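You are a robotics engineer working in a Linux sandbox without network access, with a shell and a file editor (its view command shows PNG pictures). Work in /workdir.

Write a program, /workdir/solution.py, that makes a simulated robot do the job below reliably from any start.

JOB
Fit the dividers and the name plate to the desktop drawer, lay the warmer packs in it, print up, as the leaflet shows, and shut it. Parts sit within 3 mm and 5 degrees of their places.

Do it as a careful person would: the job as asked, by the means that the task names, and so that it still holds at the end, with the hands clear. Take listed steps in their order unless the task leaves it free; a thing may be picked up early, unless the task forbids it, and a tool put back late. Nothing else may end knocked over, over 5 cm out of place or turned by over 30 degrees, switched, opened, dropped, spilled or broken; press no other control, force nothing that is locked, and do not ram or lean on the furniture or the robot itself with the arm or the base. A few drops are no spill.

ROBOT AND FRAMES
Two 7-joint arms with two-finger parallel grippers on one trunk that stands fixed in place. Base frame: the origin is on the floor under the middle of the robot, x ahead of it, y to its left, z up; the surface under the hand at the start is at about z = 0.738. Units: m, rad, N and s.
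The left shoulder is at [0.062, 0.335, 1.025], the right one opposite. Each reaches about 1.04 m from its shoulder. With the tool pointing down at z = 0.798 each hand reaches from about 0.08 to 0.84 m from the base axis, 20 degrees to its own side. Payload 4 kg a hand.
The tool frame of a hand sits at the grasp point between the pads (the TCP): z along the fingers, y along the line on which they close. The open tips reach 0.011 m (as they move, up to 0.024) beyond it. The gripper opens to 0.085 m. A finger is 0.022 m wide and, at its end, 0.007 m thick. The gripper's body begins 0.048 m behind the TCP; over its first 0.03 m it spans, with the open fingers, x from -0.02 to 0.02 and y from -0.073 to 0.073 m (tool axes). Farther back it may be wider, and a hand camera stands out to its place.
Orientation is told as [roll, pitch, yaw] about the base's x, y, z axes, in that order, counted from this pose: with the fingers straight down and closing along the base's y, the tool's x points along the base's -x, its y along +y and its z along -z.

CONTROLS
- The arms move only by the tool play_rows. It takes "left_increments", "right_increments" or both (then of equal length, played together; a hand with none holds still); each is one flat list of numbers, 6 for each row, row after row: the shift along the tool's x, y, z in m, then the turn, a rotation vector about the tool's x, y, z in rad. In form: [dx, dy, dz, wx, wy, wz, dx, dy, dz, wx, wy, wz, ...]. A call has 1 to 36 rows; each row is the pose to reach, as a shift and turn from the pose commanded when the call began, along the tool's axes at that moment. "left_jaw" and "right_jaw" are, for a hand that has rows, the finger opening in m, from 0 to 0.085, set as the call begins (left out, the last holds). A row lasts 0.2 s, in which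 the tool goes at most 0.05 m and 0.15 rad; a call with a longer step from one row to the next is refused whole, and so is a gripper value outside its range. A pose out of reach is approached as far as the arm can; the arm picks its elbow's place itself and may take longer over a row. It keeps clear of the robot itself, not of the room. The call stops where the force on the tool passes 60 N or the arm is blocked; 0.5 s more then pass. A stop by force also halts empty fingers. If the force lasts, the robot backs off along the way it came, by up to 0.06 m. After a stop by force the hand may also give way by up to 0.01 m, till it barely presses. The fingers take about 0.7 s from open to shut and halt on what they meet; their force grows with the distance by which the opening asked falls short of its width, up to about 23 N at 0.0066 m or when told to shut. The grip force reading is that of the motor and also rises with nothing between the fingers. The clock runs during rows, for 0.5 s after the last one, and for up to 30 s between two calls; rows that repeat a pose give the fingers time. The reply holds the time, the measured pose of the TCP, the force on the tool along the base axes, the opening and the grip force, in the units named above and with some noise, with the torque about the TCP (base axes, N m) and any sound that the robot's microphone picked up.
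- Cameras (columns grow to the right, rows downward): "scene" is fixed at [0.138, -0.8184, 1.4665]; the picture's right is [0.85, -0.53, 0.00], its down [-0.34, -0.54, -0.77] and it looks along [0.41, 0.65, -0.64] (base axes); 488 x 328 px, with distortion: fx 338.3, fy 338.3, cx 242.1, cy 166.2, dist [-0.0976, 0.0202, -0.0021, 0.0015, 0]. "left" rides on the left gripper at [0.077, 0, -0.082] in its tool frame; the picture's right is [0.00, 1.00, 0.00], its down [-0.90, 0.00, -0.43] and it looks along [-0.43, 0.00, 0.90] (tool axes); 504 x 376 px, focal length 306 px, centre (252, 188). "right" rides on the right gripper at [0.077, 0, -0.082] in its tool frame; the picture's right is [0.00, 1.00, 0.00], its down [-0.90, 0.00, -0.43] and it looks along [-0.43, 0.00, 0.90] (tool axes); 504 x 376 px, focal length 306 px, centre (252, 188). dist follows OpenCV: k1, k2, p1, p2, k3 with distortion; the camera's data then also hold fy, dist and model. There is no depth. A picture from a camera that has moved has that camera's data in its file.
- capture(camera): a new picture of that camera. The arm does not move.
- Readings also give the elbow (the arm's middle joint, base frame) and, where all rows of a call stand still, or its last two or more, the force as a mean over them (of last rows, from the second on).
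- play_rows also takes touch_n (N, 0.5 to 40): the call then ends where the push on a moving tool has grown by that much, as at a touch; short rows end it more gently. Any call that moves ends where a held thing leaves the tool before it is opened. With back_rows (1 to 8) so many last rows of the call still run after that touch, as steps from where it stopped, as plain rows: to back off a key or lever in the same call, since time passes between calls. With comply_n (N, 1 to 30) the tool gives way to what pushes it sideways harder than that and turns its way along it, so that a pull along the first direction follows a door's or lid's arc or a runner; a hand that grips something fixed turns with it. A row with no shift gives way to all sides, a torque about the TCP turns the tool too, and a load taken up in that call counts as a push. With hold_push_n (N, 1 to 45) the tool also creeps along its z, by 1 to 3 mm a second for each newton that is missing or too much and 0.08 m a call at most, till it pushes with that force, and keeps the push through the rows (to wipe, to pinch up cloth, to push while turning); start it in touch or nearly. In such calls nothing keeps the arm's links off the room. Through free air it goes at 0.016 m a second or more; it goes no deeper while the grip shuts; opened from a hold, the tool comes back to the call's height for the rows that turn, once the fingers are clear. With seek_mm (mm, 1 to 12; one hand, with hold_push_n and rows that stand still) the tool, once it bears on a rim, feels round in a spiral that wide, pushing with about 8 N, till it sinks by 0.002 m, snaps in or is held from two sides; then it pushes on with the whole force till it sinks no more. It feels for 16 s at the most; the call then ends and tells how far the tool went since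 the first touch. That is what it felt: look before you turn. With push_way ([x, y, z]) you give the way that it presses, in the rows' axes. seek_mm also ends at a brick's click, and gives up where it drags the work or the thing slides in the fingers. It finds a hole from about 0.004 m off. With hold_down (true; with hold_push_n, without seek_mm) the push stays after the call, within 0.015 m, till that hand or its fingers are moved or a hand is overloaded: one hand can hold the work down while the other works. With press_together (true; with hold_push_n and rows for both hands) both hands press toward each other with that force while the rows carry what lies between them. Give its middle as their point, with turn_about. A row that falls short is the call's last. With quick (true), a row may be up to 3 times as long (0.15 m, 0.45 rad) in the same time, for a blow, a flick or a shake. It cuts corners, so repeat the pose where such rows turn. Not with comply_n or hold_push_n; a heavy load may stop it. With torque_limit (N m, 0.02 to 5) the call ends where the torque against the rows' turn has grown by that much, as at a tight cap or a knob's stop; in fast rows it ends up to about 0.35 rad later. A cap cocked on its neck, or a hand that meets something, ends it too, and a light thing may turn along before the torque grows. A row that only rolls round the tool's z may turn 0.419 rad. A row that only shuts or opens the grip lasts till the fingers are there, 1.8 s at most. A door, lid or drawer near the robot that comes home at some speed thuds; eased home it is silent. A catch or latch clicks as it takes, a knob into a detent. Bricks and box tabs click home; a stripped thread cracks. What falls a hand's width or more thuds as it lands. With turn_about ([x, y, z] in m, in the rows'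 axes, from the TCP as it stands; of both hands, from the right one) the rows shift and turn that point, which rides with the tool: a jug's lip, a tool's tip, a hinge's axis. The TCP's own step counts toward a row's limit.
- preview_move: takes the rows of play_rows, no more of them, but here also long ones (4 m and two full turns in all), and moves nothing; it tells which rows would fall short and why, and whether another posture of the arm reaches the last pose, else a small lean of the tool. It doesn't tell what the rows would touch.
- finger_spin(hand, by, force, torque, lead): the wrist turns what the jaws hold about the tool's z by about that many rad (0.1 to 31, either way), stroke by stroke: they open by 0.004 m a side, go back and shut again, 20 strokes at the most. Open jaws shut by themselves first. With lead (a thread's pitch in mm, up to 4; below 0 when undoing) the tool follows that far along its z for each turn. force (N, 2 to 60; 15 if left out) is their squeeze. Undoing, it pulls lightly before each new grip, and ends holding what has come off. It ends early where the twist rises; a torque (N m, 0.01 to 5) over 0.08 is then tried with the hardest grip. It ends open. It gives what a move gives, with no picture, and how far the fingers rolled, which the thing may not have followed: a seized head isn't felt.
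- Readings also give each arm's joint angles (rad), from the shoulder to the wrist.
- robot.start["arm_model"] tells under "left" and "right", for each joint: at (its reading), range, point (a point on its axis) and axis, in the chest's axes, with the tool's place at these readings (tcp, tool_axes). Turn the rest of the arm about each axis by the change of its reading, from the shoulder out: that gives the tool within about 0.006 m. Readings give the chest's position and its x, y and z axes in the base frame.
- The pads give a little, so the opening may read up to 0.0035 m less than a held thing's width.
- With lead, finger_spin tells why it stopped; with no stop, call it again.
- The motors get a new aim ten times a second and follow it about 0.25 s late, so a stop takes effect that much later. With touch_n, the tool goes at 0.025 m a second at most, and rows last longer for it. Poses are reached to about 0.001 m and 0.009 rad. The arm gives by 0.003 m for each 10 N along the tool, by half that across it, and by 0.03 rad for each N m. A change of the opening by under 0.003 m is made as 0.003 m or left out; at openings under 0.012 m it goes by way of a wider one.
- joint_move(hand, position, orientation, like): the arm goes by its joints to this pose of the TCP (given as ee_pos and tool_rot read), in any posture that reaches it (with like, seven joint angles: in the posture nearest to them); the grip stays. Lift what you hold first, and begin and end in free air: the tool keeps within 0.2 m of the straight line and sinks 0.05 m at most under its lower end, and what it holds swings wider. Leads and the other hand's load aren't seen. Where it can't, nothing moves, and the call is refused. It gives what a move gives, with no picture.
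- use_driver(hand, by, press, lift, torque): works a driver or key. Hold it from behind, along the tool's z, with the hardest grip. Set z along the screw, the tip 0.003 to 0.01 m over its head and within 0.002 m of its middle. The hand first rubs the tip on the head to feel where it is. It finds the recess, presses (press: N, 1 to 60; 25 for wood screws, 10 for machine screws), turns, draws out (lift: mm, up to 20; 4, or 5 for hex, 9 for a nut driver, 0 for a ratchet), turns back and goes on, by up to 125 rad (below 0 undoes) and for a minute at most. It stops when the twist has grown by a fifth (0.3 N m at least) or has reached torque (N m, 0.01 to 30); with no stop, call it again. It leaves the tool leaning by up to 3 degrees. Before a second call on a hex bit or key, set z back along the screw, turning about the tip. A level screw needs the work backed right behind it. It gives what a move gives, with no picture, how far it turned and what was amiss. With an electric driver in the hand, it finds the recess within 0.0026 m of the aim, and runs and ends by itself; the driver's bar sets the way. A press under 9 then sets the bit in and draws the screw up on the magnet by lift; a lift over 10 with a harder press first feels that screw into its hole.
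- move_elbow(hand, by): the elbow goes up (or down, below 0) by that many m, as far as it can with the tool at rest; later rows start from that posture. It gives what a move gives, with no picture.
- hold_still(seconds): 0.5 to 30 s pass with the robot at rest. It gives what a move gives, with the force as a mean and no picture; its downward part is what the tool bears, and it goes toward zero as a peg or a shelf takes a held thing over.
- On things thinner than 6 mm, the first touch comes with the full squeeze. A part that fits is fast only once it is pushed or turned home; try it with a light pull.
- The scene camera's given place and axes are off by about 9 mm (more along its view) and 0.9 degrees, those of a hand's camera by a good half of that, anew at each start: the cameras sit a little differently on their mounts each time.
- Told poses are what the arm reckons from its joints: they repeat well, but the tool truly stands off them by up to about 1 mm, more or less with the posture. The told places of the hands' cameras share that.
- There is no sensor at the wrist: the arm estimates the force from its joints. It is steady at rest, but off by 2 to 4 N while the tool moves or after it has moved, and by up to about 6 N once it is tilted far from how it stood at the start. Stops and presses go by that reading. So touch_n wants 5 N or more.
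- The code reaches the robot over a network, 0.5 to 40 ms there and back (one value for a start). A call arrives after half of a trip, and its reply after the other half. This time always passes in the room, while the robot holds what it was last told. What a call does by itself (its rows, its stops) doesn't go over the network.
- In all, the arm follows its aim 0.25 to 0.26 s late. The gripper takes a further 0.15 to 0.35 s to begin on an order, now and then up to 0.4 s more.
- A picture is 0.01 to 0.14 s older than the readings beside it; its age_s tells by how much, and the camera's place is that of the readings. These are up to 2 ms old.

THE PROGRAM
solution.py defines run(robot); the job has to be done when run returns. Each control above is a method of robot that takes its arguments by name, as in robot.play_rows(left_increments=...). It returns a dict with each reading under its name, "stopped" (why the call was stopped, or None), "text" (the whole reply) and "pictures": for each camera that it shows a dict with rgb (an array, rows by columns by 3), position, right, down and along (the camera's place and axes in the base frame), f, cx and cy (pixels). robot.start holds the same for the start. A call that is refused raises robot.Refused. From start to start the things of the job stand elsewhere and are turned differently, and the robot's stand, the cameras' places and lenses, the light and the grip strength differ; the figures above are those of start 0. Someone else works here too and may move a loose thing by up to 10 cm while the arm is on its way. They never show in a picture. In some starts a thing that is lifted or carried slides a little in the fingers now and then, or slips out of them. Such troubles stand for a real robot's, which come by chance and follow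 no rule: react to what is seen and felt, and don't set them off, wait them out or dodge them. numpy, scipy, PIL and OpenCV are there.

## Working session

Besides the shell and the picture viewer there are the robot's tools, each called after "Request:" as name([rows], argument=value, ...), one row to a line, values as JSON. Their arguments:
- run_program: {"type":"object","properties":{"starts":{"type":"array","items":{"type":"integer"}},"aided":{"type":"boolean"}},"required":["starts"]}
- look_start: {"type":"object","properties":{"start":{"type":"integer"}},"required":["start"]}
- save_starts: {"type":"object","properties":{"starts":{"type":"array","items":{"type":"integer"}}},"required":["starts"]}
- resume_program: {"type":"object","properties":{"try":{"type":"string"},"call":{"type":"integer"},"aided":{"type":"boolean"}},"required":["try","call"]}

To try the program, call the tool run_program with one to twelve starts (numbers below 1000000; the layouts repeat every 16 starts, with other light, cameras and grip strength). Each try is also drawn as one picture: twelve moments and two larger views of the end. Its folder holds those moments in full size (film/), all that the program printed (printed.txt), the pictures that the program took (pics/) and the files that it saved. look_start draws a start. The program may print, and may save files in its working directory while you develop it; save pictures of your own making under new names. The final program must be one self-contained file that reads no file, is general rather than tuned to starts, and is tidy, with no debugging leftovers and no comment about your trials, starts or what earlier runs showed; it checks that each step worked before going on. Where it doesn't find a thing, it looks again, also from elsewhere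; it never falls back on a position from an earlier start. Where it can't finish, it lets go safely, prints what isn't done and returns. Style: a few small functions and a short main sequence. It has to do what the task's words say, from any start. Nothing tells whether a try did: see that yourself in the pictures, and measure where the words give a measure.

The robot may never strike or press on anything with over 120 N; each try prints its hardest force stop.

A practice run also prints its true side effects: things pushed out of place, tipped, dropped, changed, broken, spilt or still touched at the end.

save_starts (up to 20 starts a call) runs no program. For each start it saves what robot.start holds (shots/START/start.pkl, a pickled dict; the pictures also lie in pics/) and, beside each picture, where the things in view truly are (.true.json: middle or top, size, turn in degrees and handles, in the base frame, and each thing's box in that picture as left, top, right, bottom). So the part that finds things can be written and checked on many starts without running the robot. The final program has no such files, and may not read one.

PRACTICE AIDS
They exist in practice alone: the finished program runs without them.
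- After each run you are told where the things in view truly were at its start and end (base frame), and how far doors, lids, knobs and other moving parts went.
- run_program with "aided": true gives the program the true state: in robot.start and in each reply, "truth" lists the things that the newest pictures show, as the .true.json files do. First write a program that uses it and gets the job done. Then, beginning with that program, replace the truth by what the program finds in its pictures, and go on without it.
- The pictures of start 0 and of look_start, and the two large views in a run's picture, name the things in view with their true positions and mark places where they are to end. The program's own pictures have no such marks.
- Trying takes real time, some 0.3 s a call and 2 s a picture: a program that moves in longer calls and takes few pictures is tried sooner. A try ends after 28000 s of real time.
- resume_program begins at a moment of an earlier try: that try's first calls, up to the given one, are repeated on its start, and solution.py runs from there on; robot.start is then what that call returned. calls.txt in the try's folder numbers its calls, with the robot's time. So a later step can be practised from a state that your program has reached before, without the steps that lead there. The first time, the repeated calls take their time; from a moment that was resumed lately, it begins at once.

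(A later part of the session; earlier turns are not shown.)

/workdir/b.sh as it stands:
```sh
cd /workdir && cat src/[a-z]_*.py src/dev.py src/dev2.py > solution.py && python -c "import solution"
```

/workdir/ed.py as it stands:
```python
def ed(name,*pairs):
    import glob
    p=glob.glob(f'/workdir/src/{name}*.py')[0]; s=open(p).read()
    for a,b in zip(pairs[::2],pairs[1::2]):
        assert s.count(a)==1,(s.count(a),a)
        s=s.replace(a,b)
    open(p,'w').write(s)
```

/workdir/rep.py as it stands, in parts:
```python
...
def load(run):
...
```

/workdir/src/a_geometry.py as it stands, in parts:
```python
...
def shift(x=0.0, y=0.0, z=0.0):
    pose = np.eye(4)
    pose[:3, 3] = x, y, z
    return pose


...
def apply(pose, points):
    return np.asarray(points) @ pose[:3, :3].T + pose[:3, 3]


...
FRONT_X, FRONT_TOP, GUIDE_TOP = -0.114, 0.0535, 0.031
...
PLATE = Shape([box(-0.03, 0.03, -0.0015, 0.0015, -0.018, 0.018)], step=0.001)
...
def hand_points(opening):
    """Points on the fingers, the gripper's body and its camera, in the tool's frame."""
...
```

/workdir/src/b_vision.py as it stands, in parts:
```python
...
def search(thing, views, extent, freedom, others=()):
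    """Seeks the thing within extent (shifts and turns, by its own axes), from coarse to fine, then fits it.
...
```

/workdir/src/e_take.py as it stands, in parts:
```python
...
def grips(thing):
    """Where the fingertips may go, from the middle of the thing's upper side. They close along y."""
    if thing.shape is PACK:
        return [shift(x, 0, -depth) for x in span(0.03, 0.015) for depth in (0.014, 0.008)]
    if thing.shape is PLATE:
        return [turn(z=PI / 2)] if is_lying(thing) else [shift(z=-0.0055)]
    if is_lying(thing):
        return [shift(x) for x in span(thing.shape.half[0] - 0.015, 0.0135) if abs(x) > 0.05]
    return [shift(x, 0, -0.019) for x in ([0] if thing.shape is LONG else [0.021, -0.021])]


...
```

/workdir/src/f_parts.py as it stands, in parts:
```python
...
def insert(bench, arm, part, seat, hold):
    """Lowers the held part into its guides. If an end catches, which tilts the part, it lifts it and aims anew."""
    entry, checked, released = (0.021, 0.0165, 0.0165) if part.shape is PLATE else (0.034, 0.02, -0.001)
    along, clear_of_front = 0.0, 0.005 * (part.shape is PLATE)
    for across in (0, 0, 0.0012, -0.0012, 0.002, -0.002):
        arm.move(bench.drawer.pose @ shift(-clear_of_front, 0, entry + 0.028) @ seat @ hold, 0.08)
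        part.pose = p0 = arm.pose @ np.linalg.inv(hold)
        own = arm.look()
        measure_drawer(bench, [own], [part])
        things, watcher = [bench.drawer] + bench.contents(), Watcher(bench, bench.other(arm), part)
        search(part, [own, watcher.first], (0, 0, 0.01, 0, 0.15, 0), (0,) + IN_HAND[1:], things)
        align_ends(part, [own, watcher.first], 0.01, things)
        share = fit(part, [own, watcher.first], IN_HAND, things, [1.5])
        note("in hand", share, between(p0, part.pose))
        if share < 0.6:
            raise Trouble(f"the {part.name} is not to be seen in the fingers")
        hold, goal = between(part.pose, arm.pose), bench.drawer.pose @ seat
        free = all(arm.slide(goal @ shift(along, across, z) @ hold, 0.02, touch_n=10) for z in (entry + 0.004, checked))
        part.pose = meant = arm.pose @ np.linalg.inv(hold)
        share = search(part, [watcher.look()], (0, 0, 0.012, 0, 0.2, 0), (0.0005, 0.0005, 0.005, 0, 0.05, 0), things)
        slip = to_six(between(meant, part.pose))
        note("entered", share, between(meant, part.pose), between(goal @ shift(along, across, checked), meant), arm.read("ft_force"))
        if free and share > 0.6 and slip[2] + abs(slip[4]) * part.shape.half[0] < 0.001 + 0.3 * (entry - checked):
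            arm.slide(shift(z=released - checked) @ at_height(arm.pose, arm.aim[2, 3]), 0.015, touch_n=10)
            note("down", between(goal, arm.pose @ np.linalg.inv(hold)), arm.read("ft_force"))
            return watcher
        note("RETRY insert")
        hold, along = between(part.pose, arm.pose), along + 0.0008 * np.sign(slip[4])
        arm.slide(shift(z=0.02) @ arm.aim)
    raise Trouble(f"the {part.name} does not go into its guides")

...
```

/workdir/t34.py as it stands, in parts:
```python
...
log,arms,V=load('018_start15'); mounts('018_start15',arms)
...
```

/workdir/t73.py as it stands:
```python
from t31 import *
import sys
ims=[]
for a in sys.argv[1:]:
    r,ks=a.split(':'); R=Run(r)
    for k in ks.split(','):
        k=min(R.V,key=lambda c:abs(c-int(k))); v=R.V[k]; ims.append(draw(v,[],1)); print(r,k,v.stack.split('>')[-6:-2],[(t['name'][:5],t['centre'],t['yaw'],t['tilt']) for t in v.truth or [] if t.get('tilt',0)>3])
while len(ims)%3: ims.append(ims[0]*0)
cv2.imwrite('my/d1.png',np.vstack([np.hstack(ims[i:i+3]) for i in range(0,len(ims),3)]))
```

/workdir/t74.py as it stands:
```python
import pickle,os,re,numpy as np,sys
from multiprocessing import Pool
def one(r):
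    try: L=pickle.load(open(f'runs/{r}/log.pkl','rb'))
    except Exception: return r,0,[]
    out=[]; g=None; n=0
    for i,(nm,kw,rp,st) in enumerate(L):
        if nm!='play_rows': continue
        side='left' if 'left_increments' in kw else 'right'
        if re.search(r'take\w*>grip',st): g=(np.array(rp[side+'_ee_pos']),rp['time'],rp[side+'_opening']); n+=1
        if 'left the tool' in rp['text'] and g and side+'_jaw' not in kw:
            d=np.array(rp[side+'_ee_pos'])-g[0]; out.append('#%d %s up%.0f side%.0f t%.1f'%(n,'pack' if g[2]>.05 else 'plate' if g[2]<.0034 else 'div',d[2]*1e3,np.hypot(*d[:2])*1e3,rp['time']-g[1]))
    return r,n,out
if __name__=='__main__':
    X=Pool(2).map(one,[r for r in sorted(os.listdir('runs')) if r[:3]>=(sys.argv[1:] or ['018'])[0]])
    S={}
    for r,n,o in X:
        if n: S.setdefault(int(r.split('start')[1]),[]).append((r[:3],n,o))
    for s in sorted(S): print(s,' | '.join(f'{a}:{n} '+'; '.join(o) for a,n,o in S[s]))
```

```bash
cd /workdir && python ev.py 038 2>&1 | cut -c1-200 | tail -14; python t74.py 38 | cut -c1-150; for s in 60 66; do echo == $s; awk '/press/{f=1} f' runs/038_start$s/notes.txt | grep -v -E "measure drawer|opening|press| slide | part " | cut -c1-150 | head -48; done
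```

```text
038_start64 calls 453 placed 0
038_start65 calls 464 placed 0
    240 RETRY lay_pack the foot warmer pack is not where it was
038_start66 calls 553 placed 0
   410 fit_part>travel>move: slip
    411 RETRY fit_part it slipped out of the fingers
    430 RETRY fit_part the name plate is not to be seen
    448 RETRY fit_part the name plate is not to be seen
    467 RETRY fit_part the name plate is not to be seen
    487 RETRY fit_part the fingers cannot get at the name plate
    505 RETRY fit_part the fingers cannot get at the name plate
    526 RETRY fit_part the fingers cannot get at the name plate
    544 RETRY fit_part the fingers cannot get at the name plate
    P: Stopped: the fingers cannot get at the name plate. Not done: fit the name plate, shut the drawer.
== 60
402 located name plate [0.0 0.1 0.0 0.0 0.0 -0.1] (-0 -0 -0) 0.017
404 located name plate [0.0 -0.2 0.2 0.0 0.0 -2.3] (-0 -0 -0) 0.017
407 grip 0.0028 (35.1) (0.4 1 -1.3) [0.3 -0.0 0.0 0.0 4.0 -3.0]
411 RETRY fit_part it slipped out of the fingers
425 change 1.493
431 way up (2.47 2.19)
431 FALLEN name plate 0.9936 [-66.6 -37.7 22.2 1131.7 -1321.4 -1322.3]
431 drag name plate [-66.6 -37.7 22.2 1131.7 -1321.4 -1322.3] [-37.3 -57.5 22.2 1131.7 -1321.4 -1322.3]
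434 drag touch [0.7 0.3 2.9 -0.0 5.0 1.4] [0.7 0.3 2.9 -0.0 5.0 1.4] (-0.3 -0.4 4)
435 dragged [-2.0 -0.9 4.5 -0.0 -2.0 -0.6] (-3.1 2.7 6.3)
436 RETRY fit_part the fingers cannot get at the name plate
452 change 1.566
458 way up (2.25 2.54)
458 FALLEN name plate 0.9911 [-38.5 -56.2 21.7 -1276.5 -1098.3 1098.1]
458 drag name plate [-38.5 -56.2 21.7 -1276.5 -1098.3 1098.1] [-30.6 -57.4 21.7 -1276.5 -1098.3 1098.1]
461 drag touch [1.5 -0.2 1.0 -0.0 5.0 0.1] [1.5 -0.2 1.0 -0.0 5.0 0.1] (-0.6 -0.3 4.1)
462 dragged [-1.7 -0.2 2.1 -2.0 -3.0 2.1] (-2.7 2.1 6.2)
463 RETRY fit_part the fingers cannot get at the name plate
480 change 1.566
486 way up (2.53 2.25)
486 FALLEN name plate 0.9868 [-33.6 -55.9 22.3 -1295.9 -1062.3 1062.6]
486 drag name plate [-33.6 -55.9 22.3 -1295.9 -1062.3 1062.6] [-30.7 -41.2 22.3 -1570.5 0.0 0.0]
489 drag touch [0.2 0.6 0.3 2.0 -0.0 -2.6] [0.2 0.6 0.3 2.0 -0.0 -2.6] (-0.2 0.5 2)
490 dragged [0.3 -0.2 3.1 3.0 7.0 2.1] (1.1 1.1 5.1)
491 RETRY fit_part the fingers cannot get at the name plate
506 change 1.473
512 way up (2.22 2.5)
512 FALLEN name plate 0.9869 [-36.4 -46.0 21.7 -1525.2 -437.1 437.5]
512 drag name plate [-36.4 -46.0 21.7 -1525.2 -437.1 437.5] [-32.2 -52.8 21.7 -1569.8 -0.0 -0.0]
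515 drag touch [0.6 -0.3 0.3 -0.0 0.0 -0.5] [0.6 -0.3 0.3 -0.0 0.0 -0.5] (0.4 -0.6 2.7)
516 dragged [-0.4 -0.2 1.3 2.0 -0.0 -1.7] (0.5 0.9 4.6)
517 RETRY fit_part the fingers cannot get at the name plate
532 change 1.445
538 way up (2.09 2.37)
538 FALLEN name plate 0.9808 [-34.4 -51.1 22.0 -1569.4 -66.4 66.4]
538 drag name plate [-34.4 -51.1 22.0 -1569.4 -66.4 66.4] [-33.8 -59.1 22.0 -1569.4 -66.4 66.4]
541 drag touch [0.6 -0.8 0.6 -2.0 -2.0 -4.5] [0.6 -0.8 0.6 -2.0 -2.0 -4.5] (-0.5 1.4 0.9)
542 dragged [-1.1 0.1 1.7 2.0 -2.0 2.5] (-0.8 1.6 6)
543 RETRY fit_part the fingers cannot get at the name plate
558 change 1.516
564 way up (2.18 2.48)
564 FALLEN name plate 0.9829 [-34.7 -57.7 21.8 -1570.2 -57.6 57.6]
564 drag name plate [-34.7 -57.7 21.8 -1570.2 -57.6 57.6] [-34.1 -65.7 21.8 -1570.2 -57.6 57.6]
567 drag touch [-0.0 -0.2 0.3 0.0 2.0 -3.5] [-0.0 -0.2 0.3 0.0 2.0 -3.5] (1 1.9 1.9)
568 dragged [-0.9 -1.0 1.1 2.0 0.0 5.5] (1 3.7 5.4)
569 RETRY fit_part the fingers cannot get at the name plate
585 change 1.461
591 way up (2.14 2.42)
== 66
402 located name plate [-0.0 -0.1 -0.0 0.0 0.0 3.1] (0 0 0) 0.017
404 located name plate [-0.0 0.0 0.1 0.0 0.0 1.1] (0 0 0) 0.017
407 grip 0.0029 (29) (-0.4 0.6 -1) [0.5 -0.6 -0.3 -0.0 -2.0 -3.3]
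411 RETRY fit_part it slipped out of the fingers
424 change 0.8909
430 way up (0.555 0.534)
430 FALLEN name plate 0.5217 [-71.4 -41.1 102.3 -45.0 -41.1 1581.4]
430 RETRY fit_part the name plate is not to be seen
442 change 0.9792
448 way up (0.497 0.499)
448 FALLEN name plate 0.5155 [-69.7 -43.3 111.7 193.7 187.8 1568.2]
448 RETRY fit_part the name plate is not to be seen
461 change 0.8716
467 way up (0.843 0.814)
467 FALLEN name plate 0.5899 [-67.9 -42.4 106.2 441.9 429.4 1523.2]
467 RETRY fit_part the name plate is not to be seen
481 change 1.178
487 way up (0.853 0.858)
487 FALLEN name plate 0.9111 [-102.1 -19.2 4.3 604.2 -10.0 1596.8]
487 RETRY fit_part the fingers cannot get at the name plate
499 change 0.9471
505 way up (0.761 0.784)
505 FALLEN name plate 0.8969 [-101.5 -19.9 6.5 584.8 6.8 1599.3]
505 RETRY fit_part the fingers cannot get at the name plate
520 change 0.9259
526 way up (0.732 0.743)
526 FALLEN name plate 0.9176 [-102.3 -16.7 5.2 601.4 -12.3 1613.0]
526 RETRY fit_part the fingers cannot get at the name plate
538 change 0.7135
544 way up (0.788 0.779)
544 FALLEN name plate 0.9241 [-101.5 -14.5 -4.1 536.7 -5.0 1603.5]
544 RETRY fit_part the fingers cannot get at the name plate
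```

```bash
cd /workdir && python - <<'E'
import pickle,numpy as np
for s in (60,66,61):
  L=pickle.load(open(f'runs/038_start{s}/log.pkl','rb'))
  for i in range(404,413):
    n,kw,r,st=L[i]
    if 'left_ee_pos' in r: print(i,r['time'],[(k[:1],len(v)//6) for k,v in kw.items() if 'incr' in k],st.split('>')[-4:-1],(r['stopped'] or '')[:110],'L',r['left_ee_pos'],r['left_tool_rot'],r['left_opening'],r['left_grasp_force'],'R',r['right_ee_pos'])
  print([l for l in L[410][2]['text'].split('\n') if not l.startswith(('left_','right_','chest'))])
E
grep -h "in hand" runs/038*/notes.txt | grep -v pack | awk '$1>395' | cut -c1-100
```

```text
404 676.0 [('l', 4)] ['pick_part', 'take', 'move']  L [0.6585, 0.4153, 0.8191] [0.0, 0.003, -1.532] 0.0167 0.0 R [0.4502, -0.4409, 1.024]
405 677.6 [('l', 5)] ['pick_part', 'take', 'slide']  L [0.6582, 0.4163, 0.8075] [0.0, 0.003, -1.532] 0.0167 0.1 R [0.4502, -0.4409, 1.024]
406 679.3 [('l', 3)] ['pick_part', 'take', 'grip']  L [0.6582, 0.4163, 0.8074] [0.0, 0.004, -1.524] 0.0028 35.1 R [0.4502, -0.4409, 1.024]
407 680.8 [('l', 5)] ['fit_part', 'pick_part', 'slide']  L [0.6589, 0.4165, 0.8331] [0.0, 0.004, -1.522] 0.0028 34.7 R [0.4502, -0.4409, 1.024]
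408 686.2 [('r', 24)] ['watch', 'travel', 'move']  L [0.6584, 0.4162, 0.8326] [0.0, 0.004, -1.522] 0.0028 35.0 R [0.3384, -0.15, 0.9741]
409 687.7 [('l', 5)] ['travel', 'rise', 'move']  L [0.658, 0.4159, 0.9082] [0.0, 0.002, -1.522] 0.0028 34.9 R [0.3383, -0.15, 0.9742]
410 692.7 [('l', 26)] ['fit_part', 'travel', 'move'] stopped in row 23 (left hand): the held thing left the tool; the commanded pose is now the measured one L [0.4533, -0.0411, 0.9081] [-0.001, -0.003, 1.824] 0.0 32.4 R [0.3384, -0.15, 0.9742]
411 694.0 [('l', 4)] ['park', 'rise', 'move']  L [0.4533, -0.0412, 0.9453] [-0.001, -0.003, 1.824] 0.0 32.7 R [0.3383, -0.15, 0.9742]
412 697.6 [('l', 15)] ['let_go', 'park', 'move']  L [0.4502, 0.4404, 1.0248] [0.002, 0.0, -3.14] 0.0 32.1 R [0.3384, -0.1499, 0.9742]
['time: 692.7', "left joints allow a turn about the tool's z of: [3.142, -4.014]", 'stopped in row 23 (left hand): the held thing left the tool; the commanded pose is now the measured one']
404 667.3 [('l', 4)] ['pick_part', 'take', 'move']  L [0.6383, 0.4054, 0.8094] [0.0, -0.002, 1.876] 0.0168 0.2 R [0.4471, -0.4403, 1.0241]
405 668.9 [('l', 5)] ['pick_part', 'take', 'slide']  L [0.6381, 0.4052, 0.7978] [0.0, -0.002, 1.876] 0.0168 0.0 R [0.4471, -0.4403, 1.0241]
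406 670.6 [('l', 3)] ['pick_part', 'take', 'grip']  L [0.6391, 0.4054, 0.7978] [0.0, -0.002, 1.876] 0.0029 29.0 R [0.4471, -0.4403, 1.0241]
407 672.1 [('l', 5)] ['fit_part', 'pick_part', 'slide']  L [0.6383, 0.4061, 0.8229] [0.0, -0.002, 1.876] 0.0029 29.1 R [0.4471, -0.4403, 1.0241]
408 677.4 [('r', 24)] ['watch', 'travel', 'move']  L [0.6385, 0.4059, 0.8228] [0.0, -0.002, 1.876] 0.0029 29.1 R [0.3482, -0.2177, 0.9626]
409 678.9 [('l', 5)] ['travel', 'rise', 'move']  L [0.6386, 0.4054, 0.898] [0.0, 0.0, 1.876] 0.0029 28.8 R [0.3483, -0.2178, 0.9627]
410 683.9 [('l', 28)] ['fit_part', 'travel', 'move'] stopped in row 23 (left hand): the held thing left the tool; the commanded pose is now the measured one L [0.473, -0.0508, 0.8977] [0.002, -0.002, 1.714] 0.0 26.8 R [0.3483, -0.2179, 0.9626]
411 685.4 [('l', 5)] ['park', 'rise', 'move']  L [0.4734, -0.0506, 0.9455] [0.002, 0.002, 1.712] 0.0 27.7 R [0.3483, -0.2178, 0.9627]
412 689.1 [('l', 15)] ['let_go', 'park', 'move']  L [0.4498, 0.4401, 1.0249] [-0.002, 0.0, -3.138] 0.0 27.2 R [0.3483, -0.2178, 0.9627]
['time: 683.9', "left joints allow a turn about the tool's z of: [2.967, -2.094]", 'stopped in row 23 (left hand): the held thing left the tool; the commanded pose is now the measured one']
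404 676.8 [('l', 4)] ['pick_part', 'take', 'move']  L [0.694, 0.4101, 0.8159] [0.002, 0.0, 1.702] 0.0176 0.1 R [0.4507, -0.4395, 1.0257]
405 678.4 [('l', 5)] ['pick_part', 'take', 'slide']  L [0.6934, 0.4105, 0.8044] [0.002, 0.0, 1.702] 0.0176 0.0 R [0.4507, -0.4395, 1.0257]
406 680.1 [('l', 3)] ['pick_part', 'take', 'grip']  L [0.6934, 0.4105, 0.8045] [0.002, 0.0, 1.702] 0.0029 26.1 R [0.4507, -0.4396, 1.0257]
407 681.7 [('l', 5)] ['fit_part', 'pick_part', 'slide']  L [0.6936, 0.4103, 0.8296] [0.002, 0.0, 1.702] 0.0029 26.0 R [0.4507, -0.4396, 1.0256]
408 687.2 [('r', 25)] ['watch', 'travel', 'move']  L [0.6937, 0.4103, 0.8298] [0.002, 0.0, 1.702] 0.0029 25.5 R [0.3253, -0.1746, 0.9723]
409 688.7 [('l', 5)] ['travel', 'rise', 'move']  L [0.6934, 0.4097, 0.9055] [0.002, 0.0, 1.702] 0.0029 25.9 R [0.3254, -0.1748, 0.9723]
410 694.9 [('l', 28)] ['fit_part', 'travel', 'move']  L [0.4273, -0.1086, 0.9049] [0.0, 0.0, 1.553] 0.0029 26.1 R [0.3253, -0.1748, 0.9723]
411 696.2 [('l', 4)] ['fit_part', 'travel', 'move']  L [0.4274, -0.1083, 0.8953] [0.0, 0.0, 1.553] 0.0029 24.9 R [0.3254, -0.1748, 0.9723]
412 697.7 [('l', 5)] ['fit_part', 'insert', 'move']  L [0.4224, -0.1077, 0.8735] [0.0, -0.001, 1.553] 0.0029 25.8 R [0.3254, -0.1748, 0.9723]
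['time: 694.9', "left joints allow a turn about the tool's z of: [2.967, -4.014]"]
418 in hand 0.9662 [0.1 0.1 -0.3 -2.6 -7.3 -1.0]
414 in hand 0.9583 [0.1 0.3 -0.0 2.1 -0.9 -1.2]
422 in hand 0.875 [-0.5 0.2 -0.1 -10.4 1.3 1.2]
416 in hand 0.9794 [1.0 0.4 0.9 1.5 7.3 -0.9]
431 in hand 0.9876 [0.2 0.2 -0.6 -6.7 -4.7 -1.7]
415 in hand 0.9502 [-0.9 0.1 2.0 -7.2 -10.9 4.2]
444 in hand 0.8811 [0.9 -0.1 1.1 4.1 -10.1 -1.0]
416 in hand 0.9786 [-0.6 0.3 0.4 17.8 33.0 5.4]
428 in hand 0.9827 [-1.0 0.6 0.4 -2.5 1.0 0.8]
437 in hand 0.9159 [0.5 0.8 -0.2 25.1 -3.4 -2.1]
```

```bash
cd /workdir && python - <<'E'
import glob,re,numpy as np
n={'pack':0,'div':0,'plate':0}
for f in sorted(glob.glob('runs/0[123]*/notes.txt')):
    if int(f[5:8])<18: continue
    last=None
    for l in open(f):
        if 'located' in l: last='plate' if 'plate' in l else 'pack' if 'pack' in l else 'div'
        m=re.match(r'(\d+) (pack )?in hand ([\d.]+) \[(.*?)\]',l)
        if m and last:
            v=np.array(m[4].split(),float); n[last]+=1
            if float(m[3])>0.6 and (np.abs(v[:3]).max()>(2.2 if last!='pack' else 3.5) or abs(v[4])>(40 if last!='pack' else 90)): print(f[5:16],m[1],last,m[3],v)
print(n)
E
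```

```text
018_start12 60 div 0.8522 [-5.8  0.   1.9  8.4 -7.8 -2.4]
018_start15 61 div 0.9165 [ 7.9 -0.8  0.9 19.5 -2.6  0.7]
018_start15 376 plate 0.9524 [ 0.9 -0.2  2.8 14.7 33.   0.1]
019_start16 222 pack 1 [-0.9  0.  -4.2 -1.2 12.5 -0.7]
019_start17 61 div 0.9116 [-9.3  0.6  1.2  5.6 -1.5 -9.3]
019_start18 60 div 0.7183 [ 7.2  0.1  0.8 12.4 -7.5  0.1]
019_start19 44 div 0.9104 [-6.5 -0.6  0.7 11.8 -3.1  2.2]
019_start19 196 pack 1 [  0.7   0.3  -4.7  -1.8 -12.7   0.2]
019_start20 279 pack 1 [-0.4  0.  -4.6 -0.3 13.5 -0.1]
019_start21 60 div 0.9023 [ 7.9 -0.3  1.  -1.7  1.8 -1.9]
019_start21 233 pack 1 [-2.  -0.1 -7.3 -7.  22.9 -0.8]
019_start24 61 div 0.9108 [ 7.4  0.9 -0.1  8.1  0.3  2.2]
019_start24 116 div 0.8309 [ -9.3   0.6  -0.2 -10.    5.8  -0.8]
019_start24 163 div 0.9094 [   1.5    0.3    7.6    3.2 -218.2    1.9]
019_start24 232 pack 0.9853 [ -2.5  -0.9  -0.5   2.3 268.5  -0. ]
019_start25 316 pack 0.6607 [   5.7   -1.4   -7.9   13.8 -135.7    0.5]
019_start25 340 pack 0.6545 [   6.9   -1.5   -8.4   13.4 -155.     0.9]
019_start26 248 pack 1 [-0.8  0.3 -7.2 -2.4  3.  -0.6]
020_start3/ 61 div 0.8817 [-2.9 -1.1  2.  11.6 -6.4  3.5]
020_start6/ 62 div 0.8771 [-2.9  0.5  1.7  6.   2.4 -0.8]
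020_start7/ 62 div 0.8806 [-2.7 -0.6  1.3 16.9 -4.4  3.5]
021_start33 143 div 0.9278 [  0.1   0.4  -3.6  -0.7 -64.5   0.4]
021_start33 321 pack 1 [  0.2  -0.3  -4.   -2.5 -16.2   0.3]
021_start34 355 pack 1 [-1.2 -0.3 -5.3 -0.3 18.7 -0.3]
021_start35 71 div 0.9357 [-3.1  0.1 -0.3  1.4 -1.6 -0.3]
021_start35 78 div 0.9679 [ 3.  -0.  -0.9  2.2 -0.1 -0.5]
021_start35 106 div 0.9119 [-2.6  0.1  0.2 -1.2  2.  -1.1]
021_start35 133 div 0.8912 [-2.4  0.1  0.1 -1.4  1.1 -1.4]
022_start42 173 pack 1 [-1.3 -0.2 -5.2  4.1 10.8  0. ]
024_start40 29 div 0.9618 [ 2.4 -0.5  0.4  1.3 -3.  -0.2]
025_start40 69 div 0.9349 [  0.2  -0.4  -1.2   1.6 -42.5  -0.8]
027_start0/ 80 div 0.9197 [ 1.1 -0.5 -3.8 18.3 -6.3 -4.5]
030_start40 98 div 0.9211 [ -0.   -0.2   2.7   3.3 -23.3  -0.6]
030_start40 112 div 0.8767 [  0.1  -0.   -2.3  -4.  -27.7   1.3]
034_start44 75 div 0.8966 [ 2.  -1.1 -7.1 12.3  8.1  4.4]
034_start44 125 div 0.9031 [ 0.1 -0.6 -3.5 10.7  4.5  1.8]
034_start44 159 div 0.936 [-0.5 -0.4 -5.2 10.7  0.1  2.2]
034_start44 194 div 0.9 [  0.2  -0.7  -3.1   8.9 -32.4   2.7]
034_start45 378 pack 1 [ 0.3 -1.3 -3.6 11.1 11.3  1.2]
035_start44 168 div 0.8973 [  0.2   0.2  -3.3  -5.4 -40.8   1.1]
035_start45 338 pack 1 [-0.5  0.3 -6.7 -0.2 13.4  0.5]
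036_start48 174 div 0.6305 [ 6.00e-01  1.00e-01 -1.09e+01 -3.40e+00 -1.01e+02 -6.70e+00]
036_start48 848 plate 0.6681 [  1.1  -0.8  -4.4   7.4 -83.4  -2.5]
036_start48 855 plate 0.6018 [ -0.2   0.4  -6.2   9.9 -43.4   1.3]
036_start50 133 div 0.684 [ -1.2  -0.    4.3  -2.  -39.8  -0.7]
037_start52 169 div 0.7303 [-0.9 -0.4  2.4 -0.4 27.2  2.4]
037_start54 331 plate 0.9577 [-0.4  0.2 -2.8 -5.6  6.5  2.3]
038_start55 197 pack 1 [-1.800e+00 -1.000e-01 -2.000e-01 -3.700e+00  1.383e+02 -8.000e-01]
038_start63 221 pack 1 [  0.5  -0.2  -5.6  -0.9 -15.8   0.3]
038_start65 265 pack 1 [ -1.2  -0.2  -6.4 -12.8  18.8  -0.4]
038_start66 365 pack 1 [-0.6  0.1 -3.7  0.   7.  -0. ]
{'pack': 363, 'div': 290, 'plate': 29}
```

```bash
cd /workdir && python - <<'E'
import glob,re,numpy as np
for f in sorted(glob.glob('runs/0[123]*/notes.txt')):
    if int(f[5:8])<34: continue
    last=None
    for l in open(f):
        if 'located' in l: last='plate' if 'plate' in l else 'pack' if 'pack' in l else 'div'
        if last=='plate' and re.search('entered|RETRY insert|SEATED',l): print(f[5:16],l.strip()[:150],end='\n' if 'entered' not in l else ' | ')
E
cat ev.py | head -60
```

```text
034_start45 554 entered 0.8642 [0.3 0.1 -0.5 0.0 0.6 0.0] [-0.0 -0.3 0.0 -1.2 3.1 2.4] (0 -0.6 1.5) | 034_start45 559 SEATED name plate 0.692
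034_start46 418 entered 0.8 [-0.2 -0.1 -0.5 0.0 22.0 -0.0] [0.1 -0.1 -0.4 1.1 -1.0 -1.9] (0.4 0.2 2.9) | 034_start46 423 SEATED name plate 0.7319
035_start44 416 entered 0.8438 [-0.1 -0.2 -0.5 0.0 -58.0 -0.0] [-0.4 0.3 0.1 -0.8 0.6 0.4] (0.6 -0.1 -1.3) | 035_start44 421 SEATED name plate 0.7358
035_start45 440 entered 0.907 [0.0 0.0 0.8 0.0 -3.0 0.0] [0.0 0.3 -0.3 3.7 -1.6 -1.7] (1.2 -0.2 0.9) | 035_start45 445 SEATED name plate 0.7038
036_start48 851 entered 0.686 [0.3 0.1 7.3 0.0 51.0 0.0] [2.1 -0.6 5.9 0.3 -11.4 -2.7] (-3.3 0.2 10.3) | 036_start48 851 RETRY insert
036_start48 858 entered 0.7143 [-0.2 -0.2 2.0 -0.0 -4.4 -0.0] [0.0 -0.3 0.3 -1.7 2.1 -1.3] (-2 -1.6 1.6) | 036_start48 863 SEATED name plate 0.4412
037_start54 334 entered 0.8214 [-0.1 -0.1 -0.6 -0.0 -8.2 0.0] [-0.2 0.4 -0.3 1.4 1.5 1.5] (0.1 1.7 0.9) | 037_start54 339 SEATED name plate 0.7706
038_start55 421 entered 0.85 [-0.2 -0.1 -0.9 -0.0 17.1 -0.0] [0.4 0.4 -0.6 2.4 1.8 0.1] (-1.5 -1.4 -0.4) | 038_start55 426 SEATED name plate 0.7218
038_start56 417 entered 0.8182 [-0.1 -0.2 -0.5 -0.0 -15.5 0.0] [-0.0 0.3 -0.0 5.1 1.1 0.3] (-0.7 -0.5 -0.3) | 038_start56 422 SEATED name plate 0.7968
038_start57 425 entered 0.8718 [-0.3 -0.1 -0.9 0.0 -27.1 0.0] [-0.1 -0.0 0.4 1.6 -0.7 -0.0] (-0.5 0.5 -0.4) | 038_start57 430 SEATED name plate 0.7831
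038_start58 419 entered 0.9138 [-0.2 -0.0 -1.0 0.0 20.7 -0.0] [0.2 0.4 -0.2 3.5 2.3 1.1] (0.3 0.9 -1.3) | 038_start58 424 SEATED name plate 0.7491
038_start59 434 entered 0.7711 [-0.2 -0.1 -0.4 0.0 3.8 0.0] [0.2 -0.0 0.1 0.3 -1.7 1.7] (0.5 0.2 0.8) | 038_start59 439 SEATED name plate 0.7464
038_start61 418 entered 0.8488 [0.0 0.1 -0.5 -0.0 0.1 -0.0] [-0.4 0.3 0.2 -0.2 3.1 5.6] (-1 0.7 0.9) | 038_start61 423 SEATED name plate 0.7702
038_start62 447 entered 0.8765 [-0.1 0.0 -0.9 -0.0 17.6 -0.0] [-0.0 -0.1 -0.1 1.1 -3.0 2.4] (-0.4 -0.3 0.1) | 038_start62 452 SEATED name plate 0.7229
038_start63 419 entered 0.9804 [-0.2 -0.2 -0.7 0.0 -9.9 -0.0] [-0.3 0.1 0.3 -0.6 4.0 -2.8] (0.5 -1.3 2) | 038_start63 424 SEATED name plate 0.7632
038_start64 431 entered 0.8649 [-0.1 -0.1 -0.4 0.0 -4.5 0.0] [-0.5 -0.2 -0.4 -0.5 3.0 -2.4] (-0.4 1.3 0.8) | 038_start64 436 SEATED name plate 0.7052
038_start65 440 entered 0.9412 [-0.2 -0.1 -0.5 0.0 -0.2 0.0] [-0.4 0.0 0.2 -4.5 -0.5 1.5] (-2.8 0.3 2.8) | 038_start65 445 SEATED name plate 0.7862
from t4 import *
import os
def seats():
    return {'long divider':[(0,0,.016,90)],'short divider':[(0,y,.016,0) for y in GUIDES_Y],'name plate':[(-.1163,-.12,.027,90)],
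     'foot warmer pack':[(.0485,y,.01,90) for y in (.1355,.045,-.045,-.1355)],'hand warmer pack':[(-.0485,y,.01,90) for y in (.1355,.045,-.045,-.1355)]}
def ev(r,verbose=False):
    log=pickle.load(open(f'runs/{r}/log.pkl','rb')); unit=None; res={}; out=[]
    for i,(n,kw,rp,st) in enumerate(log):
        tx=rp.get('text','')
        if rp.get('stopped') or 'out of reach' in tx or 'sound' in tx:
            ls=[l for l in tx.split('\n') if not re.match(r'(time|left_|right_|chest|stops so|left joints|right joints)',l)]
            m=' '.join(ls); m='touch' if 'as much as was asked' in m else 'slip'+' thud'*('thud' in m) if 'left the tool' in m else re.sub(r'hand out of reach, approached as far as the arm can: row \d+|; short by.*|row \d+','',m)[:100]
            m='%s: %s'%('>'.join(st.split('>')[-4:-1]),m)
            if not(out and out[-1].endswith(m)) and not('press_home' in m and 'touch' in m): out.append('   %d %s'%(i,m))
        T=rp.get('truth') or []
        if n!='capture': continue
        for t in T:
            if t['name']=='desktop drawer unit': unit=t
        d=[t for t in T if t['name']=='desktop drawer']
        if d and unit:
            d=d[0]; a=np.subtract(unit['centre'],d['handles'][0]); D=shift(*d['centre'])@turn(z=np.arctan2(a[1],a[0]))@shift(.0354,0,-.0111)
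            for t in T:
                for s in seats().get(t['name'],[]):
                    e=apply(np.linalg.inv(D),t['centre'])-s[:3]
                    if np.linalg.norm(e[:2])<0.02: res[t['name'],s]=(e*1000,(t['yaw']-np.degrees(heading(D))-s[3]+90)%180-90,t['tilt'],d['now'])
    worst=max(res.items(),key=lambda kv:np.linalg.norm(kv[1][0])) if res else None
    print(r,'calls',len(log),'placed',len(res),*(['worst',worst[0][0],worst[1][0].round(1),'yaw %.0f tilt %d open %.4f'%(max(abs(v[1]) for v in res.values()),max(v[2] for v in res.values()),max(v[3] for v in res.values()))] if res else []))
    if verbose:
        for k,v in res.items(): print(k,v)
    print(*out[:12],sep='\n',end='\n' if out else '')
    for l in open(f'runs/{r}/notes.txt'):
        if 'CRASH' in l or 'RETRY' in l: print('   ',l.strip()[:200])
    p=open(f'runs/{r}/printed.txt').read().strip()
    if p: print('    P:',p[:100])
if __name__=='__main__':
    pre=sys.argv[1] if len(sys.argv)>1 else sorted(os.listdir('runs'))[-1][:3]
    for r in sorted(os.listdir('runs'),key=lambda r:(r[:3],int(r.split('start')[-1]))):
        if r.startswith(pre): ev(r,len(sys.argv)>2)
```

```bash
cd /workdir && python t73.py 038_start66:419,429 038_start60:430,426 038_start66:0,3 | cut -c1-100; grep -E "^(59[0-9]|6[0-9][0-9]) " runs/038_start60/notes.txt | cut -c1-150
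```

```text
038_start66 419 ['find_fallen', 'survey', 'view_drawer', 'look_at'] []
038_start66 429 ['find_fallen', 'study_part', 'look_round', 'look_at'] []
038_start60 430 ['find_fallen', 'study_part', 'look_round', 'look_at'] []
038_start60 426 ['find_fallen', 'study_part', 'look_round', 'look_at'] []
038_start66 5 ['w', 'get_ready', 'find_drawer', 'look_at'] []
038_start66 5 ['w', 'get_ready', 'find_drawer', 'look_at'] []
591 way up (2.14 2.42)
591 FALLEN name plate 0.9772 [-33.6 -65.5 22.0 -1570.3 -48.2 48.2]
594 part 0.9934
594 located name plate [-0.1 0.2 -0.1 -0.4 0.0 -0.0] (-0 -0 -0) 0.074
596 part 0.9869
596 located name plate [-0.2 0.2 -0.1 0.1 -4.4 -0.1] (-0 -0 -0) 0.074
599 grip 0.0645 (37.8) (2.5 1.5 1.1) [-0.2 -1.7 6.6 -0.1 -0.4 23.9]
599 RETRY fit_part the name plate is not in the fingers
```

View /workdir/my/d1.png

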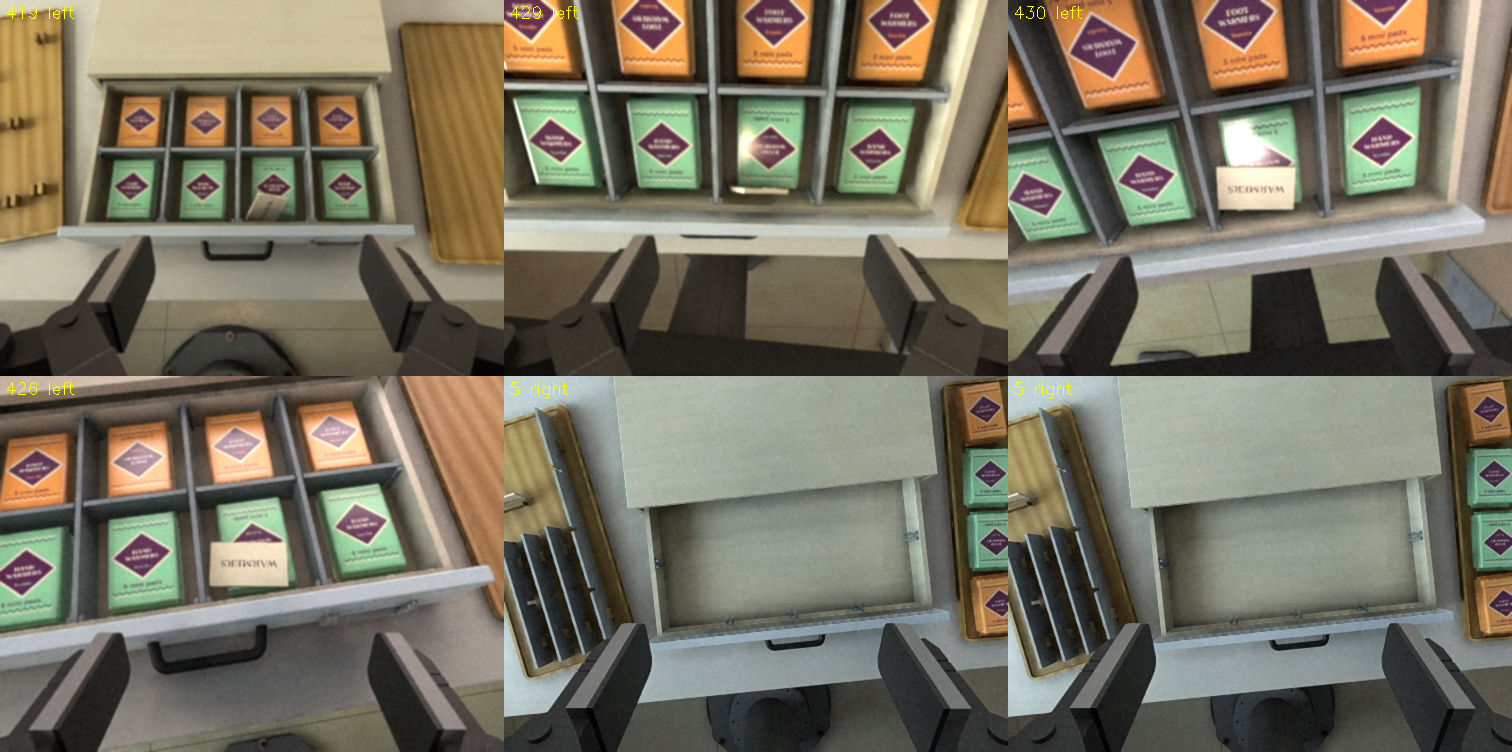

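```bash
cd /workdir && python - <<'E'
from ed import ed
ed('e_', "[shift(z=-0.0055)]", "[shift(z=-0.0095)]")
ed('f_', '''    entry, checked, released = (0.021, 0.0165, 0.0165) if part.shape is PLATE else (0.034, 0.02, -0.001)
    along, clear_of_front = 0.0, 0.005 * (part.shape is PLATE)
''','''    entry, clear_of_front, leeway = (0.021, 0.005, 0.002) if part.shape is PLATE else (0.034, 0, 0.005)
    along, checked, released = 0.0, 0.02, -0.001
''',
'''        free = all(''','''        if part.shape is PLATE:                 # the fingers end on the drawer's front; it slides down the rest of the way
            checked = released = FRONT_TOP + 0.0003 - apply(seat @ hold, hand_points(0.003))[:, 2].min()
        free = all(''',
"< 0.001 + 0.3 * (entry - checked):","< leeway:")
E
sh b.sh
```

```text
(no output)
```

Request:
run_program(starts=[60,66,23])

```text
start 60: the program ran to its end; ended at 1237 s after 628 calls; force stops 0; side effects: none; picture: runs/039_start60/film.png
truly, at the start (base frame, m): long divider middle [0.592, 0.322, 0.769], turned 3.0 degrees; short divider middle [0.51, 0.354, 0.769], turned 3.0 degrees; short divider middle [0.509, 0.389, 0.769], turned 3.0 degrees; short divider middle [0.507, 0.424, 0.769], turned 3.0 degrees; name plate middle [0.658, 0.415, 0.771], turned -87.0 degrees; foot warmer pack middle [0.469, -0.246, 0.763], turned -87.0 degrees; foot warmer pack middle [0.562, -0.333, 0.763], turned -88.0 degrees; foot warmer pack middle [0.654, -0.333, 0.763], turned 93.0 degrees; foot warmer pack middle [0.745, -0.244, 0.763], turned -86.0 degrees; hand warmer pack middle [0.47, -0.334, 0.763], turned -94.0 degrees; hand warmer pack middle [0.561, -0.245, 0.763], turned 88.0 degrees; hand warmer pack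 middle [0.653, -0.245, 0.763], turned -93.0 degrees; hand warmer pack middle [0.746, -0.332, 0.763], turned -92.0 degrees; desktop drawer middle [0.532, 0.043, 0.775], slid to 0.1829 (shut 0.0, open 0.2); warmer tray middle [0.608, -0.289, 0.752], turned -90.0 degrees; divider tray middle [0.589, 0.382, 0.756], turned -87.0 degrees
truly, at the end (base frame, m): long divider middle [0.75, 0.048, 0.78], turned -89.0 degrees; short divider middle [0.748, 0.138, 0.78], turned 1.0 degrees; short divider middle [0.75, 0.047, 0.78], turned -179.0 degrees; short divider middle [0.752, -0.042, 0.78], turned 1.0 degrees; name plate middle [0.636, -0.075, 0.791], turned 91.0 degrees; foot warmer pack middle [0.802, -0.088, 0.774], turned -89.0 degrees; foot warmer pack middle [0.799, 0.003, 0.774], turned -88.0 degrees; foot warmer pack middle [0.799, 0.093, 0.774], turned 91.0 degrees; hand warmer pack middle [0.706, -0.089, 0.774], turned -89.0 degrees; hand warmer pack middle [0.704, 0.001, 0.774], turned 91.0 degrees; hand warmer pack middle [0.702, 0.091, 0.774], turned -89.0 degrees; divider tray middle [0.589, 0.382, 0.756], turned -87.0 degrees; warmer tray middle [0.608, -0.289, 0.752], turned -90.0 degrees
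truly, parts that move: desktop drawer slides from 0 (shut) to 200 (open) mm: 182.9 at the start, -0 to 200 on the way, 0 at the end

start 66: the program ran to its end; ended at 751 s after 442 calls; force stops 0; side effects: none; picture: runs/039_start66/film.png
truly, at the start (base frame, m): long divider middle [0.598, 0.297, 0.759], turned 17.0 degrees; short divider middle [0.511, 0.307, 0.759], turned 17.0 degrees; short divider middle [0.501, 0.341, 0.759], turned 17.0 degrees; short divider middle [0.49, 0.374, 0.759], turned 17.0 degrees; name plate middle [0.638, 0.404, 0.761], turned -73.0 degrees; foot warmer pack middle [0.49, -0.309, 0.753], turned -82.0 degrees; foot warmer pack middle [0.588, -0.39, 0.753], turned -83.0 degrees; foot warmer pack middle [0.68, -0.383, 0.753], turned 98.0 degrees; foot warmer pack middle [0.765, -0.288, 0.753], turned -81.0 degrees; hand warmer pack middle [0.497, -0.397, 0.753], turned -89.0 degrees; hand warmer pack middle [0.581, -0.302, 0.753], turned 93.0 degrees; hand warmer pack middle [0.673, -0.295, 0.753], turned -88.0 degrees; hand warmer pack middle [0.772, -0.375, 0.753], turned -87.0 degrees; desktop drawer middle [0.532, -0.008, 0.764], slid to 0.1762 (shut 0.0, open 0.2); warmer tray middle [0.631, -0.342, 0.742], turned -85.0 degrees; divider tray middle [0.58, 0.355, 0.746], turned -73.0 degrees
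truly, at the end (base frame, m): name plate middle [0.64, -0.117, 0.781], turned -84.0 degrees; divider tray middle [0.58, 0.355, 0.746], turned -73.0 degrees; warmer tray middle [0.631, -0.342, 0.742], turned -85.0 degrees
truly, parts that move: desktop drawer slides from 0 (shut) to 200 (open) mm: 176.2 at the start, -0 to 200 on the way, 0 at the end

start 23: the program ran to its end; ended at 857 s after 499 calls; force stops 0; side effects: none; picture: runs/039_start23/film.png
truly, at the start (base frame, m): long divider middle [0.586, 0.401, 0.755], turned 11.0 degrees; short divider middle [0.501, 0.42, 0.755], turned 11.0 degrees; short divider middle [0.495, 0.455, 0.755], turned 11.0 degrees; short divider middle [0.489, 0.489, 0.755], turned 11.0 degrees; name plate middle [0.639, 0.502, 0.757], turned -79.0 degrees; foot warmer pack middle [0.504, -0.173, 0.749], turned -82.0 degrees; foot warmer pack middle [0.604, -0.251, 0.749], turned -83.0 degrees; foot warmer pack middle [0.696, -0.243, 0.749], turned 98.0 degrees; foot warmer pack middle [0.779, -0.146, 0.749], turned -81.0 degrees; hand warmer pack middle [0.513, -0.26, 0.749], turned -89.0 degrees; hand warmer pack middle [0.596, -0.164, 0.749], turned 93.0 degrees; hand warmer pack middle [0.687, -0.155, 0.749], turned -88.0 degrees; hand warmer pack middle [0.787, -0.234, 0.749], turned -87.0 degrees; desktop drawer middle [0.536, 0.115, 0.761], slid to 0.1949 (shut 0.0, open 0.2); warmer tray middle [0.646, -0.203, 0.738], turned -85.0 degrees; divider tray middle [0.575, 0.459, 0.742], turned -79.0 degrees
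truly, at the end (base frame, m): long divider middle [0.765, 0.139, 0.766], turned -84.0 degrees; short divider middle [0.756, 0.229, 0.766], turned 6.0 degrees; short divider middle [0.765, 0.139, 0.766], turned 6.0 degrees; short divider middle [0.774, 0.05, 0.766], turned 6.0 degrees; name plate middle [0.662, 0.008, 0.777], turned 96.0 degrees; foot warmer pack middle [0.827, 0.009, 0.76], turned -85.0 degrees; foot warmer pack middle [0.819, 0.099, 0.76], turned -84.0 degrees; foot warmer pack middle [0.81, 0.188, 0.76], turned 96.0 degrees; hand warmer pack middle [0.732, -0.001, 0.76], turned -84.0 degrees; hand warmer pack middle [0.722, 0.09, 0.76], turned 96.0 degrees; hand warmer pack middle [0.712, 0.179, 0.76], turned -84.0 degrees; divider tray middle [0.575, 0.46, 0.742], turned -80.0 degrees; warmer tray middle [0.646, -0.203, 0.738], turned -85.0 degrees
truly, parts that move: desktop drawer slides from 0 (shut) to 200 (open) mm: 194.9 at the start, -0 to 200 on the way, 0 at the end
```

```bash
cd /workdir && for s in 60 66 23; do echo == $s; awk '/press/{f=1} f' runs/039_start$s/notes.txt | grep -v -E "measure drawer|opening|press| slide | part |located" | cut -c1-150 | head -12; done
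```

```text
== 60
594 grip 0.0028 (34.4) (1.2 -0.4 -0.4) [-0.2 0.6 -0.3 -0.0 2.0 5.1]
602 side 0.8553 [0.6 0.7 0.2 6.3 -1.2 -1.7]
602 in hand 0.9904 [-0.3 0.2 -0.8 2.1 -5.4 -0.7]
605 entered 0.8675 [-0.2 -0.2 -0.6 0.0 -11.4 0.0] [0.2 -0.2 0.5 0.1 -3.4 -5.7] (0.4 0.7 0.4)
606 down [0.2 -0.1 18.1 0.1 -5.4 -3.7] (0.2 0.5 0.1)
610 SEATED name plate 0.8136
== 66
409 grip 0.0029 (29.1) (-0.6 -0.4 0.4) [0.4 -0.1 -0.2 -0.0 -2.0 -3.6]
417 side 0.8029 [1.8 -0.6 -0.8 2.8 -1.4 -2.4]
417 in hand 0.9532 [0.1 -0.1 1.2 -5.0 -1.0 -3.7]
420 entered 0.8824 [0.2 0.2 -0.1 0.0 10.0 -0.0] [-0.3 0.2 0.5 -3.0 1.0 -1.0] (-1.5 -0.2 0.3)
421 down [-0.3 0.2 20.1 -3.0 1.0 -1.0] (-1.5 -0.1 0.4)
425 SEATED name plate 0.7948
== 23
436 grip 0.003 (37.6) (-1.7 -0.6 -0.1) [0.1 0.6 0.1 0.0 -2.0 0.2]
437 RETRY fit_part it slipped out of the fingers
458 way up (2.14 1.96)
458 FALLEN name plate 0.9848 [107.9 373.2 7.1 -101.2 -113.4 1650.5]
465 grip 0.003 (37.7) (-1.1 -1.5 0) [-0.1 0.3 0.3 1.6 -0.7 4.0]
473 side 0.8041 [1.0 -0.9 -0.8 3.6 -3.9 -4.1]
473 in hand 0.9459 [0.3 -0.4 -1.4 1.9 1.5 2.6]
476 entered 0.8987 [-0.2 -0.2 -0.4 -0.0 -1.2 0.0] [-0.1 0.3 0.2 3.9 -0.5 2.0] (-1.1 -1.8 0.7)
477 down [-0.0 0.4 17.2 3.9 -0.5 2.0] (-1 -1.7 0.6)
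481 SEATED name plate 0.7472
```

```bash
cd /workdir && cat m.sh; grep -E "RETRY|FALLEN|drag |offer|change|SEATED" runs/039_start60/notes.txt | cut -c1-170; for s in 55 56 57 58 59 61 62 63 64 65; do grep -H -E "RETRY|FALLEN|drag " runs/038_start$s/notes.txt | cut -c6-170; done
```

```text
p=$(ls runs | tail -1 | cut -c1-3)
for d in runs/${1:-$p}*; do echo $d; grep "DROP\|RETRY\|CRASH\|FALLEN\| drag [a-s]\|offer\|studied" $d/notes.txt | grep -v "dev drop" | sed 's/ divider//; s/RETRY [a-z_]*_[a-z]*/R/; s/\([0-9]\)\.[0-9]\([] ]\)/\1\2/g' | cut -c1-100; python ev.py $(basename $d) | head -1; done
76 SEATED long divider 0.9744 [0.3 0.5 0.8 4.2 1.3 0.4]
110 SEATED short divider 0.9604 [-0.1 0.1 0.7 4.0 -2.1 0.0]
132 RETRY fit_part it slipped out of the fingers
163 change 1.362
169 FALLEN short divider 0.927 [-8.8 216.0 -15.1 -1571.4 13.7 -14.1]
169 drag short divider [-8.8 216.0 -15.1 -1571.4 13.7 -14.1] [-83.8 217.3 -15.1 -1571.4 13.7 -14.1]
172 drag touch [0.2 -0.1 -0.4 2.0 -2.0 -1.3] [0.2 -0.1 -0.4 2.0 -2.0 -1.3] (-0.1 0.6 -0.9)
174 RETRY fit_part the fingers cannot get at the short divider
187 change 1.405
193 FALLEN short divider 0.9371 [-74.6 218.4 -14.6 -1570.8 14.7 -14.4]
193 drag short divider [-74.6 218.4 -14.6 -1570.8 14.7 -14.4] [-89.5 218.7 -14.6 -1570.8 14.7 -14.4]
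196 drag touch [0.5 -0.5 -0.4 0.0 2.0 -1.8] [0.5 -0.5 -0.4 0.0 2.0 -1.8] (1.4 -1.3 1.2)
198 RETRY fit_part the fingers cannot get at the short divider
212 change 1.427
218 FALLEN short divider 0.9644 [-89.3 219.4 -14.8 -1570.5 18.1 -18.6]
236 offer [439.8 -100.3 963.4 -529.1 686.5 -1734.0] (0.705 0.267 -0.25 2.2 1.9 0.368 -0.778)
245 RETRY fit_part the right hand does not get to [ 0.506 -0.096  1.031]
263 change 1.445
269 FALLEN short divider 0.9508 [-88.9 219.2 -14.9 -1570.8 22.2 -22.2]
286 offer [440.2 -100.3 962.7 -271.9 468.8 -2049.2] (0.333 0.572 -0.78 2.4 -0.7 -1.08 2.13)
312 SEATED short divider 0.7616 [0.0 -0.0 -0.0 3.0 2.3 -0.0]
346 SEATED short divider 0.9654 [-0.2 0.1 0.9 2.9 -1.6 -0.0]
416 RETRY lay_pack it slipped out of the fingers
431 drag foot warmer pack [49.1 -50.6 10.3 -1.6 -4.3 22.4] [48.5 -45.0 10.3 -1.6 -4.3 -0.0]
434 drag touch [-0.2 0.7 -0.1 -2.0 -5.0 -2.0] [-0.2 0.7 -0.1 -2.0 -5.0 -2.0] (-2 -1.1 0.7)
610 SEATED name plate 0.8136
038_start65/notes.txt:240 RETRY lay_pack the foot warmer pack is not where it was
```

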